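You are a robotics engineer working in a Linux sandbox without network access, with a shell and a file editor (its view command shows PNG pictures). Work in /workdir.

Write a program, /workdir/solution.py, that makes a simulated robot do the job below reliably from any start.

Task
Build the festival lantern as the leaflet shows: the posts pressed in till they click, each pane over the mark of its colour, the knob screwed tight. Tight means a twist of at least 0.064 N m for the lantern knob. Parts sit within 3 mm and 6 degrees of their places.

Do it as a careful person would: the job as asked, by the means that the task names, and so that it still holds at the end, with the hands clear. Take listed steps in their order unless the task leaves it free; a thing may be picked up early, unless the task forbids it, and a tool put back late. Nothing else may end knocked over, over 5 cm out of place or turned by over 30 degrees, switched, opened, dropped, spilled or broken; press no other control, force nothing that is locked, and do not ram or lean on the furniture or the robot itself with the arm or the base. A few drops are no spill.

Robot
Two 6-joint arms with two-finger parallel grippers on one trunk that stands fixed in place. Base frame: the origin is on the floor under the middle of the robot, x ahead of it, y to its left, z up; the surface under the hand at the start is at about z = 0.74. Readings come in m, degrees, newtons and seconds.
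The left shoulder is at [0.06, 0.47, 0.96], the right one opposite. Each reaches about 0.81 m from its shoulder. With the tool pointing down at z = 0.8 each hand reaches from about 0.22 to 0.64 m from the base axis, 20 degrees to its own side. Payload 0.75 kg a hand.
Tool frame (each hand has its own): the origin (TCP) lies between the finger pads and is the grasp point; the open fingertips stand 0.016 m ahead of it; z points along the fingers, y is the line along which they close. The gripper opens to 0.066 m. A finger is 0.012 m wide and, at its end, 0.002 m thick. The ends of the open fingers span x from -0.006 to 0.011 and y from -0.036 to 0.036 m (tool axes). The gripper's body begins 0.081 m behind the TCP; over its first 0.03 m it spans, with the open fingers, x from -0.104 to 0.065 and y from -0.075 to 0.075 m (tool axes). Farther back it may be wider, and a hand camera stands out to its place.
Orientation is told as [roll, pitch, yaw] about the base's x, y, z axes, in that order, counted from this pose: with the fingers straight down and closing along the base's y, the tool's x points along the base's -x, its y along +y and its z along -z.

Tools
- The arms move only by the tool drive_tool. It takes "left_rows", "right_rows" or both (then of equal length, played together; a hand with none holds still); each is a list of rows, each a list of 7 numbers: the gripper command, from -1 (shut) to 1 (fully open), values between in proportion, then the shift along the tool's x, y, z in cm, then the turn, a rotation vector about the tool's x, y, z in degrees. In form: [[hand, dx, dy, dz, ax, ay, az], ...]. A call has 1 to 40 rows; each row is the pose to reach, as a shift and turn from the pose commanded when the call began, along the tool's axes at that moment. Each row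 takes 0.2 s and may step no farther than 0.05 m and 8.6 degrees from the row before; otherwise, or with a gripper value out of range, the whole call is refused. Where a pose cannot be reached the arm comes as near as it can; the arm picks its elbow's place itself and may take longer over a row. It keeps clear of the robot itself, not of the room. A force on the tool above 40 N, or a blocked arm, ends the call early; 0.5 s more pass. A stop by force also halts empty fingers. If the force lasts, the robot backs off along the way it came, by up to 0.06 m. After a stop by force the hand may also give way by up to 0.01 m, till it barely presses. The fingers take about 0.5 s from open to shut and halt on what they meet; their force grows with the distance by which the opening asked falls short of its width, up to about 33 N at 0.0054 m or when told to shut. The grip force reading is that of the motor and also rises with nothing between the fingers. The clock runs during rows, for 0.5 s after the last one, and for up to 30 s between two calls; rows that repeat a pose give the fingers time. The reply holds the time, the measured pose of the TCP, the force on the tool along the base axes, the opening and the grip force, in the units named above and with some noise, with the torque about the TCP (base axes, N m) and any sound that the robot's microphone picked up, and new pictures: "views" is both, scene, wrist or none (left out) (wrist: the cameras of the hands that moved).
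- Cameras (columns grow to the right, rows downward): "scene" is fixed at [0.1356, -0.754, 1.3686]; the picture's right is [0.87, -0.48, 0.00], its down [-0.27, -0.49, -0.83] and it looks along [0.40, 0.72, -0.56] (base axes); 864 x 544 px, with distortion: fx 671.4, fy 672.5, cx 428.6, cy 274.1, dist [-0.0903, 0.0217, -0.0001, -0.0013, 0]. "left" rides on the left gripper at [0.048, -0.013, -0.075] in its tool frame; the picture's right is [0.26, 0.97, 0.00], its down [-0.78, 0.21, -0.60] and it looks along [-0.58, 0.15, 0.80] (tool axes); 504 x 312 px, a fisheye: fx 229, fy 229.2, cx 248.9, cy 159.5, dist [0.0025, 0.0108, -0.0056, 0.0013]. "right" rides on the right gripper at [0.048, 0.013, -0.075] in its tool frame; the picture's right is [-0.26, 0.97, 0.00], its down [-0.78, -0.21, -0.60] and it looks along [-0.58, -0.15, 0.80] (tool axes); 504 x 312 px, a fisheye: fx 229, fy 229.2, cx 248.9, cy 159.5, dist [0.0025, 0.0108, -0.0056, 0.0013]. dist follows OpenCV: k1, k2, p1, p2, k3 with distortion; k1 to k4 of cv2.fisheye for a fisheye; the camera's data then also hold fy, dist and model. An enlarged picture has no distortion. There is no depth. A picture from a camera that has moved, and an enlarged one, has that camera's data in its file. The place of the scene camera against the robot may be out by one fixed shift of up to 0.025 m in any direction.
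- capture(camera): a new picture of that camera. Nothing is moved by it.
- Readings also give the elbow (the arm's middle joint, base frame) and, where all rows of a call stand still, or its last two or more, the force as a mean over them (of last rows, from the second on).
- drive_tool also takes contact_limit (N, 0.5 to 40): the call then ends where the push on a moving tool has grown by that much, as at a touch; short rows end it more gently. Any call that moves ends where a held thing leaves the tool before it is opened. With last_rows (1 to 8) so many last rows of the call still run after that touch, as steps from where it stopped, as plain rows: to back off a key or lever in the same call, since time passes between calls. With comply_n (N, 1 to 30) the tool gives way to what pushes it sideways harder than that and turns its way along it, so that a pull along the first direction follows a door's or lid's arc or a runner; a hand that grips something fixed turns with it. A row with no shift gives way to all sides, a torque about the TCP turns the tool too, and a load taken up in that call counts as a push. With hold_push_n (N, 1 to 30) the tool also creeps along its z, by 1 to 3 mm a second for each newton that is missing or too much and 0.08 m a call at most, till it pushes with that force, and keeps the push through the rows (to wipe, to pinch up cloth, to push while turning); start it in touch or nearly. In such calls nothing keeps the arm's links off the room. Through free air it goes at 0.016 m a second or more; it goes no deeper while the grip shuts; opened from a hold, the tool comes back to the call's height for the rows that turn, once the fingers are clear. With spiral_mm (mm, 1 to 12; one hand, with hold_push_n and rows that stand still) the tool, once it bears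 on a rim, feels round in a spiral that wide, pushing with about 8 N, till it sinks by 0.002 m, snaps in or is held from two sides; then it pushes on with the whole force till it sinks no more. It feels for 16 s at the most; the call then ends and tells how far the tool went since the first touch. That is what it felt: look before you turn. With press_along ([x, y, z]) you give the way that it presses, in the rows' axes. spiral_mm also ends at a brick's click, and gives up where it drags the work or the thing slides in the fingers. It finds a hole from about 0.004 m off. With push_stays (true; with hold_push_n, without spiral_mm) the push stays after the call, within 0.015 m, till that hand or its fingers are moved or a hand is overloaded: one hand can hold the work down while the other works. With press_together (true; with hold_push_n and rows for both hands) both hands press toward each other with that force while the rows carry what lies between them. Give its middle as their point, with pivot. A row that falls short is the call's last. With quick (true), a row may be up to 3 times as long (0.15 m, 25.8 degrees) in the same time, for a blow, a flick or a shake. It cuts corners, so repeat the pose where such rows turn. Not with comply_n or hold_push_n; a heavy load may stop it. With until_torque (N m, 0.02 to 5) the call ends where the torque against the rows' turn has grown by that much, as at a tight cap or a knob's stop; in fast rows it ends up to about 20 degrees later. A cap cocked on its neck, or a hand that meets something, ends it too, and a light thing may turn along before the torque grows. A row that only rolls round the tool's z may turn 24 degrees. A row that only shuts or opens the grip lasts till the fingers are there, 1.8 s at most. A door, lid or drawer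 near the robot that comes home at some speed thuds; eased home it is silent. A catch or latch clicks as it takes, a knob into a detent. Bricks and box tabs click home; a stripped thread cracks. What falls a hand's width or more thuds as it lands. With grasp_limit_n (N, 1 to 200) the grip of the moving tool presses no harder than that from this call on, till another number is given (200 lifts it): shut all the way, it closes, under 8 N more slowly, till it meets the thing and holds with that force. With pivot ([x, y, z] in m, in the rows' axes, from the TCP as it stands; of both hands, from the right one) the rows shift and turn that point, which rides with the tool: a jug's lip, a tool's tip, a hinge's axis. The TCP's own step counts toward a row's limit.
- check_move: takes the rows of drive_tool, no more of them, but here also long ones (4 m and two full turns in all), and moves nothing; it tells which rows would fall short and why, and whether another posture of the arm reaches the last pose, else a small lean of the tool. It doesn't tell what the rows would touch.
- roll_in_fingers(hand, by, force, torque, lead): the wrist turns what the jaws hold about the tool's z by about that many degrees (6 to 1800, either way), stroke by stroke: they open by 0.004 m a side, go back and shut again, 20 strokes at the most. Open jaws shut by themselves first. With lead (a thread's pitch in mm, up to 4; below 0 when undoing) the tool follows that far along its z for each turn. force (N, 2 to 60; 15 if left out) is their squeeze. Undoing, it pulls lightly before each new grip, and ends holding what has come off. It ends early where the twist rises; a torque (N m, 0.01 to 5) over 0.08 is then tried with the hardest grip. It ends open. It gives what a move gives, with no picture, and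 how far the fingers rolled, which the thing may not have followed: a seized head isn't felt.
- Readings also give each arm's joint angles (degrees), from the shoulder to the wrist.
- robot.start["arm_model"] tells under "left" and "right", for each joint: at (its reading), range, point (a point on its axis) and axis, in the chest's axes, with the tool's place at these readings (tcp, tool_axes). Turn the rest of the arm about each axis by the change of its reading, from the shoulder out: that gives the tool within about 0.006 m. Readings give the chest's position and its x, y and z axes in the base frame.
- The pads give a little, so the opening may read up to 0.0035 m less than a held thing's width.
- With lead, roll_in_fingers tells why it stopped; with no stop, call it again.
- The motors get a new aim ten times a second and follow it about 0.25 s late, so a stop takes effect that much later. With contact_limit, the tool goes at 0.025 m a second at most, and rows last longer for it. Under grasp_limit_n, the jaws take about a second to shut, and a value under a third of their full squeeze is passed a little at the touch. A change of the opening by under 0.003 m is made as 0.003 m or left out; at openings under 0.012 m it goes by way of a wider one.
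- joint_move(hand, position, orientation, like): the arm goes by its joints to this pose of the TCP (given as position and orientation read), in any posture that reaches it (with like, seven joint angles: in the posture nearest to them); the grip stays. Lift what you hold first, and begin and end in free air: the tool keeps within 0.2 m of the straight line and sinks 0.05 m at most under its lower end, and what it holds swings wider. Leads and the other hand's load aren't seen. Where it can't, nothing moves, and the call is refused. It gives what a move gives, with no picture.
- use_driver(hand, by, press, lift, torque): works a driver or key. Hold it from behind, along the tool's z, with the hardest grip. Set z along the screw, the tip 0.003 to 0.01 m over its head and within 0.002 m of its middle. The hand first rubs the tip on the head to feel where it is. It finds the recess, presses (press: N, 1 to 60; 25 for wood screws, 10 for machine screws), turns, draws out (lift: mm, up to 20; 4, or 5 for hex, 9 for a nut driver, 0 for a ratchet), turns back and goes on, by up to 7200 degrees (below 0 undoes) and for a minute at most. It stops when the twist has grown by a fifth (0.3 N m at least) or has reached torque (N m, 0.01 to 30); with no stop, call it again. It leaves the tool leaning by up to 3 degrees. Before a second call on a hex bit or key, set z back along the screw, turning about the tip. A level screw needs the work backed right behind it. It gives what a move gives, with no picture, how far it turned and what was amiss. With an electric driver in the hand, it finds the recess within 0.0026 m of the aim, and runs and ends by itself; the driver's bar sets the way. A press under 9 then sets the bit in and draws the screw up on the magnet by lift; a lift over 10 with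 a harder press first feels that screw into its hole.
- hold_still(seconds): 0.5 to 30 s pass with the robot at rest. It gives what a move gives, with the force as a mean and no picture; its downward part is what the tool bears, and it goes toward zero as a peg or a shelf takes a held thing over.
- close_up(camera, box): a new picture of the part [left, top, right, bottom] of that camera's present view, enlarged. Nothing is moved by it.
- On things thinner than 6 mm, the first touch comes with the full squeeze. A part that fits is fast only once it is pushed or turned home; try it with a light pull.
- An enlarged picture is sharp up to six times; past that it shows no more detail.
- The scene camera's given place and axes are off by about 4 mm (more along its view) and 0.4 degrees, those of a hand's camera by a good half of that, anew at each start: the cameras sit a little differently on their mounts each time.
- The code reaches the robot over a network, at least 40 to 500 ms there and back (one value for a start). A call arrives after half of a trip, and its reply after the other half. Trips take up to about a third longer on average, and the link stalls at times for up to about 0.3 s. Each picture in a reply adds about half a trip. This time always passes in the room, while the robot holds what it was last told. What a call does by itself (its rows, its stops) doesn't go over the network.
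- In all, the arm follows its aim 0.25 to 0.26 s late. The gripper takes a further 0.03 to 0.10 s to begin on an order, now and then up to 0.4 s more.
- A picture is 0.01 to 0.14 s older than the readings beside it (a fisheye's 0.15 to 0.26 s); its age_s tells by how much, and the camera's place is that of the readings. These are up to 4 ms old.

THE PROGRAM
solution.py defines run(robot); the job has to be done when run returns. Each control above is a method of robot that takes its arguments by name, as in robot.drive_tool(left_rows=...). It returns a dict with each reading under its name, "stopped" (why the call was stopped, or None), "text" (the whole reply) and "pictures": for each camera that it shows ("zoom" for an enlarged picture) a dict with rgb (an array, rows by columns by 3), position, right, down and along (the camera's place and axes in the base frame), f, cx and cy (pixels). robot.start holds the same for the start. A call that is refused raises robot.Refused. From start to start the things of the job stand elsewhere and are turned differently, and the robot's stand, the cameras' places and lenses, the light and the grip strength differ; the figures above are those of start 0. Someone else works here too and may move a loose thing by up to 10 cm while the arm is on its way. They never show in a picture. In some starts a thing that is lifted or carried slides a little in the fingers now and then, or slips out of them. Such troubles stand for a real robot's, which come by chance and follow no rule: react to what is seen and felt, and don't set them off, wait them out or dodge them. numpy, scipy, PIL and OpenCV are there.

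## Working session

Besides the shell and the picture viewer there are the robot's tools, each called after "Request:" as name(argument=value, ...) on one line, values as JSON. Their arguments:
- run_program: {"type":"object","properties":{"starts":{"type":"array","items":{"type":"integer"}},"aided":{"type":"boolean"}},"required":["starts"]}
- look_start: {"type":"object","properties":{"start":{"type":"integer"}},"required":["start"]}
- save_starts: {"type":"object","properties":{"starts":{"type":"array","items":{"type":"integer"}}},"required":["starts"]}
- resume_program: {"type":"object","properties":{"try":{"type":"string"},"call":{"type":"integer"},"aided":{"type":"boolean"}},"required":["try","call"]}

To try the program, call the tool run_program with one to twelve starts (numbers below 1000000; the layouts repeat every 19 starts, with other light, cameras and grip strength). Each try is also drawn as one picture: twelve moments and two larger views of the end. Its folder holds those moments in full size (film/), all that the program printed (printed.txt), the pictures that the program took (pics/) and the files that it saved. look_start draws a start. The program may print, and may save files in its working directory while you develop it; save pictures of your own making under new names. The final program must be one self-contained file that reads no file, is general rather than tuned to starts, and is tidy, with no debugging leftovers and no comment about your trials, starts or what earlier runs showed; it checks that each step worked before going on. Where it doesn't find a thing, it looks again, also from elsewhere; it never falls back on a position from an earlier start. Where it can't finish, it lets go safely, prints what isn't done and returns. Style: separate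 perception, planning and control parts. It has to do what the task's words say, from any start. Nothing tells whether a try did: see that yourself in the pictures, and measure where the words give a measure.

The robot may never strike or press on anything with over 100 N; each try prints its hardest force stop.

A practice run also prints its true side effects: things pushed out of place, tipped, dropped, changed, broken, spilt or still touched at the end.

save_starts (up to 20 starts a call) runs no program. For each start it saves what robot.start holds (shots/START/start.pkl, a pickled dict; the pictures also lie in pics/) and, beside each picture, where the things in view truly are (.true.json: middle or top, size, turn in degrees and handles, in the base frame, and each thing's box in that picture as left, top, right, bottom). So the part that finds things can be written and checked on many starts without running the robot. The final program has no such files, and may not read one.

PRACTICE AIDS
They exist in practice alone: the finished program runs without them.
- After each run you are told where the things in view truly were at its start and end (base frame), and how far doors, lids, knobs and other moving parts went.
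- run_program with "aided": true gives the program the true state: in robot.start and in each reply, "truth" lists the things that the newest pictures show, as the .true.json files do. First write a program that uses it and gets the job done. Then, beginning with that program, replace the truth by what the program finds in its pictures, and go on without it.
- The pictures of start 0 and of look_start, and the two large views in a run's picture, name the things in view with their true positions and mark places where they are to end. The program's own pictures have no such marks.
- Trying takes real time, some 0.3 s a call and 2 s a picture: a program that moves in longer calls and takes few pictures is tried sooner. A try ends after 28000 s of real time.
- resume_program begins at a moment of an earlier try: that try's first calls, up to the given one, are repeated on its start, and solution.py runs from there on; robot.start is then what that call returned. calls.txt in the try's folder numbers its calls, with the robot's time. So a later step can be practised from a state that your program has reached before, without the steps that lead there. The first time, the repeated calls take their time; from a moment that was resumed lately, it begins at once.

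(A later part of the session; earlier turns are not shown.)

Request:
run_program(starts=[165,166,168,171,175], aided=true)

```text
start 165: the program ran to its end; ended at 562 s after 319 calls; force stops 0; side effects: lantern dome was dropped, not set down; lantern crown was dropped, not set down; picture: runs/036_start165/film.png
truly, at the start (base frame, m): lantern base middle [0.363, -0.008, 0.751], turned 40.0 degrees; electric candle middle [0.583, -0.184, 0.769], turned -52.0 degrees; pink lantern pane middle [0.463, 0.306, 0.796], turned -88.0 degrees; orange lantern pane middle [0.326, 0.3, 0.796], turned -88.0 degrees; teal lantern pane middle [0.509, 0.307, 0.796], turned -88.0 degrees; pink lantern pane middle [0.555, 0.309, 0.796], turned -88.0 degrees; orange lantern pane middle [0.417, 0.304, 0.796], turned -88.0 degrees; teal lantern pane middle [0.372, 0.302, 0.796], turned -88.0 degrees; lantern crown ring middle [0.362, -0.29, 0.757], turned -90.0 degrees; lantern dome middle [0.506, -0.304, 0.776], turned 168.0 degrees; lantern post middle [0.33, 0.18, 0.81], turned -88.0 degrees; lantern post middle [0.376, 0.182, 0.81], turned -88.0 degrees; lantern post middle [0.422, 0.184, 0.81], turned -88.0 degrees; lantern post middle [0.468, 0.186, 0.81], turned -88.0 degrees; lantern post middle [0.514, 0.187, 0.81], turned -88.0 degrees; lantern post middle [0.56, 0.189, 0.81], turned -88.0 degrees
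truly, at the end (base frame, m): lantern base middle [0.313, -0.011, 0.751], turned 29.0 degrees; electric candle middle [0.583, -0.184, 0.769], turned -52.0 degrees; pink lantern pane middle [0.463, 0.306, 0.796], turned -88.0 degrees; orange lantern pane middle [0.326, 0.3, 0.796], turned -88.0 degrees; teal lantern pane middle [0.509, 0.307, 0.796], turned -88.0 degrees; pink lantern pane middle [0.555, 0.309, 0.796], turned -88.0 degrees; orange lantern pane middle [0.417, 0.304, 0.796], turned -88.0 degrees; teal lantern pane middle [0.372, 0.302, 0.796], turned -88.0 degrees; lantern crown ring middle [0.341, -0.155, 0.761], turned -61.0 degrees; lantern dome middle [0.462, -0.213, 0.778], turned -163.0 degrees; lantern post middle [0.33, 0.18, 0.81], turned -88.0 degrees; lantern post middle [0.376, 0.182, 0.81], turned -88.0 degrees; lantern post middle [0.422, 0.184, 0.81], turned -88.0 degrees; lantern post middle [0.468, 0.186, 0.81], turned -88.0 degrees; lantern post middle [0.514, 0.187, 0.81], turned -88.0 degrees; lantern post middle [0.56, 0.189, 0.81], turned -88.0 degrees
left to do 0 []
real 515 s pics 122 cpu 64

start 166: the program ran to its end; ended at 748 s after 416 calls; force stops 0; side effects: lantern crown was dropped, not set down; lantern dome was dropped, not set down; picture: runs/036_start166/film.png
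truly, at the start (base frame, m): lantern base middle [0.425, -0.002, 0.751], turned 30.0 degrees; electric candle middle [0.686, -0.346, 0.769], turned 154.0 degrees; pink lantern pane middle [0.462, 0.315, 0.796], turned -99.0 degrees; orange lantern pane middle [0.325, 0.336, 0.796], turned -99.0 degrees; teal lantern pane middle [0.507, 0.308, 0.796], turned -99.0 degrees; pink lantern pane middle [0.553, 0.301, 0.796], turned -99.0 degrees; orange lantern pane middle [0.416, 0.322, 0.796], turned -99.0 degrees; teal lantern pane middle [0.371, 0.329, 0.796], turned -99.0 degrees; lantern crown ring middle [0.362, -0.29, 0.757], turned -90.0 degrees; lantern dome middle [0.498, -0.29, 0.776], turned -90.0 degrees; lantern post middle [0.307, 0.217, 0.81], turned -99.0 degrees; lantern post middle [0.353, 0.21, 0.81], turned -99.0 degrees; lantern post middle [0.398, 0.203, 0.81], turned -99.0 degrees; lantern post middle [0.444, 0.196, 0.81], turned -99.0 degrees; lantern post middle [0.489, 0.189, 0.81], turned -99.0 degrees; lantern post middle [0.535, 0.183, 0.81], turned -99.0 degrees
truly, at the end (base frame, m): lantern base middle [0.307, -0.016, 0.751], turned 28.0 degrees; electric candle middle [0.686, -0.346, 0.769], turned 154.0 degrees; pink lantern pane middle [0.462, 0.315, 0.796], turned -99.0 degrees; orange lantern pane middle [0.325, 0.336, 0.796], turned -99.0 degrees; teal lantern pane middle [0.507, 0.308, 0.796], turned -99.0 degrees; pink lantern pane middle [0.553, 0.301, 0.796], turned -99.0 degrees; orange lantern pane middle [0.416, 0.322, 0.796], turned -99.0 degrees; teal lantern pane middle [0.371, 0.329, 0.796], turned -99.0 degrees; lantern crown ring middle [0.318, -0.091, 0.765], turned -93.0 degrees; lantern dome middle [0.472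, -0.32, 0.767], turned 97.0 degrees; lantern post middle [0.307, 0.217, 0.81], turned -99.0 degrees; lantern post middle [0.353, 0.21, 0.81], turned -99.0 degrees; lantern post middle [0.398, 0.203, 0.81], turned -99.0 degrees; lantern post middle [0.444, 0.196, 0.81], turned -99.0 degrees; lantern post middle [0.489, 0.189, 0.81], turned -99.0 degrees; lantern post middle [0.535, 0.183, 0.81], turned -99.0 degrees
left to do 0 ['273:cannot find the dome', '306:the fingers cannot get at the ring', '373:the ring is not where it was', '388:the fingers cannot get at the ring', '414:the ring is not where it was']
real 671 s pics 193 cpu 81

start 168: the program ran to its end; ended at 488 s after 359 calls; force stops 0; side effects: lantern crown was dropped, not set down; lantern dome was dropped, not set down; picture: runs/036_start168/film.png
truly, at the start (base frame, m): lantern base middle [0.274, -0.092, 0.751], turned 178.0 degrees; electric candle middle [0.484, -0.224, 0.769], turned -169.0 degrees; pink lantern pane middle [0.37, 0.288, 0.796], turned -95.0 degrees; orange lantern pane middle [0.232, 0.3, 0.796], turned -95.0 degrees; teal lantern pane middle [0.416, 0.284, 0.796], turned -95.0 degrees; pink lantern pane middle [0.461, 0.28, 0.796], turned -95.0 degrees; orange lantern pane middle [0.324, 0.292, 0.796], turned -95.0 degrees; teal lantern pane middle [0.278, 0.296, 0.796], turned -95.0 degrees; lantern crown ring middle [0.262, -0.34, 0.757], turned -90.0 degrees; lantern dome middle [0.333, -0.512, 0.772], turned 87.0 degrees; lantern post middle [0.222, 0.181, 0.81], turned -95.0 degrees; lantern post middle [0.268, 0.177, 0.81], turned -95.0 degrees; lantern post middle [0.314, 0.173, 0.81], turned -95.0 degrees; lantern post middle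 [0.359, 0.169, 0.81], turned -95.0 degrees; lantern post middle [0.405, 0.165, 0.81], turned -95.0 degrees; lantern post middle [0.451, 0.161, 0.81], turned -95.0 degrees
truly, at the end (base frame, m): lantern base middle [0.291, -0.026, 0.751], turned -159.0 degrees; electric candle middle [0.484, -0.224, 0.769], turned -169.0 degrees; pink lantern pane middle [0.37, 0.288, 0.796], turned -95.0 degrees; orange lantern pane middle [0.232, 0.3, 0.796], turned -95.0 degrees; teal lantern pane middle [0.416, 0.284, 0.796], turned -95.0 degrees; pink lantern pane middle [0.461, 0.28, 0.796], turned -95.0 degrees; orange lantern pane middle [0.324, 0.292, 0.796], turned -95.0 degrees; teal lantern pane middle [0.278, 0.296, 0.796], turned -95.0 degrees; lantern crown ring middle [0.287, -0.169, 0.763], turned -79.0 degrees; lantern dome middle [0.401, -0.298, 0.776], turned 101.0 degrees; lantern post middle [0.222, 0.181, 0.81], turned -95.0 degrees; lantern post middle [0.268, 0.177, 0.81], turned -95.0 degrees; lantern post middle [0.314, 0.173, 0.81], turned -95.0 degrees; lantern post middle [0.359, 0.169, 0.81], turned -95.0 degrees; lantern post middle [0.405, 0.165, 0.81], turned -95.0 degrees; lantern post middle [0.451, 0.161, 0.81], turned -95.0 degrees
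left to do 0 ['166:the dome is not where it was']
real 494 s pics 146 cpu 69

start 171: the program ran to its end; ended at 526 s after 356 calls; force stops 0; side effects: lantern crown was dropped, not set down; lantern dome was dropped, not set down; picture: runs/036_start171/film.png
truly, at the start (base frame, m): lantern base middle [0.466, 0.046, 0.751], turned -140.0 degrees; electric candle middle [0.555, -0.152, 0.773], turned -90.0 degrees; pink lantern pane middle [0.514, 0.369, 0.796], turned -92.0 degrees; orange lantern pane middle [0.376, 0.373, 0.796], turned -92.0 degrees; teal lantern pane middle [0.56, 0.367, 0.796], turned -92.0 degrees; pink lantern pane middle [0.606, 0.366, 0.796], turned -92.0 degrees; orange lantern pane middle [0.468, 0.37, 0.796], turned -92.0 degrees; teal lantern pane middle [0.422, 0.371, 0.796], turned -92.0 degrees; lantern crown ring middle [0.412, -0.24, 0.757], turned -90.0 degrees; lantern dome middle [0.556, -0.291, 0.776], turned 67.0 degrees; lantern post middle [0.373, 0.253, 0.81], turned -92.0 degrees; lantern post middle [0.419, 0.251, 0.81], turned -92.0 degrees; lantern post middle [0.465, 0.25, 0.81], turned -92.0 degrees; lantern post middle [0.511, 0.249, 0.81], turned -92.0 degrees; lantern post middle [0.557, 0.247, 0.81], turned -92.0 degrees; lantern post middle [0.603, 0.246, 0.81], turned -92.0 degrees
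truly, at the end (base frame, m): lantern base middle [0.346, -0.023, 0.751], turned -150.0 degrees; electric candle middle [0.567, -0.144, 0.773], turned -76.0 degrees; pink lantern pane middle [0.514, 0.369, 0.796], turned -92.0 degrees; orange lantern pane middle [0.376, 0.373, 0.796], turned -92.0 degrees; teal lantern pane middle [0.56, 0.367, 0.796], turned -92.0 degrees; pink lantern pane middle [0.606, 0.366, 0.796], turned -92.0 degrees; orange lantern pane middle [0.468, 0.37, 0.796], turned -92.0 degrees; teal lantern pane middle [0.422, 0.371, 0.796], turned -92.0 degrees; lantern crown ring middle [0.388, -0.183, 0.758], turned -94.0 degrees; lantern dome middle [0.479, -0.102, 0.782], turned 121.0 degrees; lantern post middle [0.373, 0.253, 0.81], turned -92.0 degrees; lantern post middle [0.419, 0.251, 0.81], turned -92.0 degrees; lantern post middle [0.465, 0.25, 0.81], turned -92.0 degrees; lantern post middle [0.511, 0.249, 0.81], turned -92.0 degrees; lantern post middle [0.557, 0.247, 0.81], turned -92.0 degrees; lantern post middle [0.603, 0.246, 0.81], turned -92.0 degrees
left to do 0 ['161:the dome is not where it was', '247:the dome is not where it was']
real 515 s pics 141 cpu 69

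start 175: the program ran to its end; ended at 671 s after 397 calls; force stops 0; side effects: lantern dome was dropped, not set down; lantern crown was dropped, not set down; picture: runs/036_start175/film.png
truly, at the start (base frame, m): lantern base middle [0.314, 0.054, 0.751], turned -107.0 degrees; electric candle middle [0.535, -0.259, 0.769], turned 61.0 degrees; pink lantern pane middle [0.364, 0.379, 0.796], turned -94.0 degrees; orange lantern pane middle [0.226, 0.39, 0.796], turned -94.0 degrees; teal lantern pane middle [0.41, 0.376, 0.796], turned -94.0 degrees; pink lantern pane middle [0.456, 0.372, 0.796], turned -94.0 degrees; orange lantern pane middle [0.318, 0.383, 0.796], turned -94.0 degrees; teal lantern pane middle [0.272, 0.386, 0.796], turned -94.0 degrees; lantern crown ring middle [0.262, -0.24, 0.757], turned -90.0 degrees; lantern dome middle [0.398, -0.24, 0.776], turned -90.0 degrees; lantern post middle [0.217, 0.27, 0.81], turned -94.0 degrees; lantern post middle [0.263, 0.266, 0.81], turned -94.0 degrees; lantern post middle [0.309, 0.263, 0.81], turned -94.0 degrees; lantern post middle [0.355, 0.259, 0.81], turned -94.0 degrees; lantern post middle [0.401, 0.256, 0.81], turned -94.0 degrees; lantern post middle [0.447, 0.252, 0.81], turned -94.0 degrees
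truly, at the end (base frame, m): lantern base middle [0.297, 0.004, 0.751], turned -152.0 degrees; electric candle middle [0.535, -0.259, 0.769], turned 61.0 degrees; pink lantern pane middle [0.364, 0.379, 0.796], turned -94.0 degrees; orange lantern pane middle [0.226, 0.39, 0.796], turned -94.0 degrees; teal lantern pane middle [0.41, 0.376, 0.796], turned -94.0 degrees; pink lantern pane middle [0.456, 0.372, 0.796], turned -94.0 degrees; orange lantern pane middle [0.318, 0.383, 0.796], turned -94.0 degrees; teal lantern pane middle [0.272, 0.386, 0.796], turned -94.0 degrees; lantern crown ring middle [0.271, -0.212, 0.757], turned -92.0 degrees; lantern dome middle [0.461, -0.108, 0.763], turned -73.0 degrees; lantern post middle [0.217, 0.27, 0.81], turned -94.0 degrees; lantern post middle [0.263, 0.266, 0.81], turned -94.0 degrees; lantern post middle [0.309, 0.263, 0.81], turned -94.0 degrees; lantern post middle [0.355, 0.259, 0.81], turned -94.0 degrees; lantern post middle [0.401, 0.256, 0.81], turned -94.0 degrees; lantern post middle [0.447, 0.252, 0.81], turned -94.0 degrees
left to do 0 ['281:the dome is not where it was', '395:cannot find the dome']
real 633 s pics 169 cpu 72
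```

```bash
cd /workdir && wc -l dev/src/* && ls runs | tail -20 && df -h . | tail -1
```

```text
   167 dev/src/a_geometry.py
   309 dev/src/b_shapes.py
   326 dev/src/c_vision.py
   184 dev/src/d_chain.py
   370 dev/src/e_world.py
   250 dev/src/f_arm.py
   249 dev/src/g_look.py
   528 dev/src/h_job.py
  2383 total
034_start170
034_start171
034_start172
034_start173
034_start174
034_start175
034_start176
035_start165
035_start166
035_start167
035_start168
035_start171
035_start172
035_start175
035_start177
036_start165
036_start166
036_start168
036_start171
036_start175
/dev/vda        252G  3.9G   78G   5% /
```

```bash
cd /workdir && for r in runs/036_*; do echo == $r; cat $r/drops.txt | cut -c1-200; done; cat dev/build.sh; cat dev/x_drop3.py
```

```text
== runs/036_start165
(82, 'ring', [361, -292, 899], ([362, -288, 757], 0))
(111, 'dome', [500, -309, 857], ([506, -304, 776], 0))
(141, 'ring', [354, -261, 902], ([355, -258, 757], 0))
(171, 'dome', [503, -310, 904], ([500, -304, 776], 0))
(201, 'ring', [341, -158, 905], ([345, -157, 761], 6))
(238, 'dome', [431, -202, 899], ([460, -214, 778], 2))
(268, 'ring', [340, -157, 833], ([341, -155, 761], 6))
(302, 'dome', [456, -218, 880], ([462, -213, 778], 2))
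== runs/036_start166
(83, 'ring', [341, -154, 902], ([332, -156, 762], 6))
(113, 'dome', [463, -238, 899], ([511, -231, 777], 1))
(143, 'ring', [332, -129, 909], ([326, -129, 764], 6))
(205, 'dome', [472, -184, 900], ([472, -320, 767], 132))
(273, 'dome', 'FAILED', 'cannot find the dome')
(289, 'ring', [328, -91, 903], ([318, -91, 765], 14))
(414, 'ring', 'FAILED', 'the ring is not where it was')
== runs/036_start168
(84, 'ring', [266, -336, 897], ([271, -333, 757], 0))
(114, 'dome', [314, -320, 908], ([379, -304, 786], 16))
(147, 'ring', [275, -302, 904], ([275, -302, 757], 5))
(193, 'dome', [402, -305, 788], ([404, -309, 776], 0))
(223, 'ring', [277, -273, 902], ([280, -272, 758], 1))
(253, 'dome', [401, -309, 851], ([402, -309, 776], 0))
(283, 'ring', [285, -169, 903], ([287, -169, 763], 5))
(342, 'dome', [396, -311, 856], ([401, -298, 776], 0))
== runs/036_start171
(83, 'ring', [398, -215, 897], ([396, -213, 758], 0))
(113, 'dome', [553, -294, 765], ([551, -294, 776], 0))
(142, 'ring', [396, -220, 899], ([394, -219, 758], 0))
(190, 'dome', [471, -190, 895], ([508, -189, 785], 15))
(228, 'ring', [381, -158, 904], ([383, -155, 762], 6))
(277, 'dome', [455, -130, 894], ([502, -159, 781], 8))
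(306, 'ring', [380, -161, 905], ([378, -160, 762], 6))
(337, 'dome', [454, -117, 896], ([479, -102, 782], 18))
== runs/036_start175
(82, 'ring', [265, -240, 801], ([266, -239, 757], 0))
(112, 'dome', [379, -212, 907], ([390, -215, 776], 0))
(142, 'ring', [264, -217, 903], ([268, -214, 757], 0))
(173, 'dome', [349, -124, 907], ([405, -141, 783], 11))
(202, 'ring', [269, -213, 877], ([271, -211, 757], 0))
(233, 'dome', [365, -97, 906], ([344, -127, 786], 5))
(262, 'ring', [271, -212, 795], ([271, -212, 757], 0))
(314, 'dome', [321, -55, 909], ([461, -108, 763], 132))
(395, 'dome', 'FAILED', 'cannot find the dome')
#!/bin/bash
# build.sh [extra files] -> dev build ; build.sh final -> clean build.  Always writes dev/sol.py (importable, no hooks)
cd /workdir/dev
cat src/*.py > sol.py
if [ "$1" = final ]; then cp sol.py ../solution.py; else cat sol.py hooks.py "$@" > ../solution.py; fi
python3 -c "import ast;ast.parse(open('/workdir/solution.py').read())" && wc -l ../solution.py

KINDS = ('ring', 'dome') * 4
def experiment(robot):
    job = Job(robot); job.steps = _Steps(job.steps[:2]); job.work()
    rnd = np.random.default_rng(int(time.time() * 1e3) % 100000); arm = job.call('right'); dead = set(); out = []
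    seats = dict(ring=shift(z=POST_BODY), dome=shift(z=0.111), knob=shift(z=0.171), candle=shift(z=-RECESS))
    def truth(kind):
        t = [t for t in (robot.capture(camera='scene').get('truth') or []) if kind in t['name'] and 'tray' not in t['name']]
        return ([int(v * 1e3) for v in t[0]['centre']], t[0].get('tilt')) if t else None
    for n, kind in enumerate(KINDS):
        if kind in dead: continue
        thing = getattr(job, kind); job.part, job.seat = thing, seats[kind]
        try:
            for attempt in range(4):
                try:
                    if attempt: job.take_stock()
                    if thing.holder is not arm: job.take(arm, thing, job.seat)
                    job.measure_held(arm, thing); break
                except Upset:
                    if attempt == 3: raise
            h = thing.handling
            pose = choose_seat(arm.chain, Clearance(job.world, h.opening, ignore=[thing]), h, job.base.pose @ job.seat, thing.local)[1]
            path = plan_route(arm.chain, job.look.clearance(arm), arm.q, arm.chain.joints(shift(z=h.depth + h.watch) @ pose @ inv(thing.local)))
            top = arm.chain.pose(path[-1])[2, 3]; u = rnd.random()
            arm.rise(max(0.01, (top - arm.pose[2, 3]) * min(u * 3, 1)), 0.03, free=False)
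            path = plan_route(arm.chain, job.look.clearance(arm), arm.q, path[-1]); k = int(max(u - 0.33, 0) * 0.7 * len(path))
            if k: arm.travel(path[:k])
            at = (thing.position * 1e3).astype(int).tolist(); tr('INJECT', kind, at)
            arm.set_opening(arm.opening + 0.005); arm.travel(path[k:k + 2]); arm.move_fingers(0)
            out.append((ncall(), kind, at, truth(kind))); tr('LANDED', out[-1])
            job.take_stock()
        except Trouble as e:
            out.append((ncall(), kind, 'FAILED', str(e)[:40])); dead.add(kind); thing.put(NOWHERE)
            arm.move_fingers(FULL_OPENING); job.look.withdraw(arm, 0.03)
    open('drops.txt', 'w').write('\n'.join(map(str, out)) + '\n')
```

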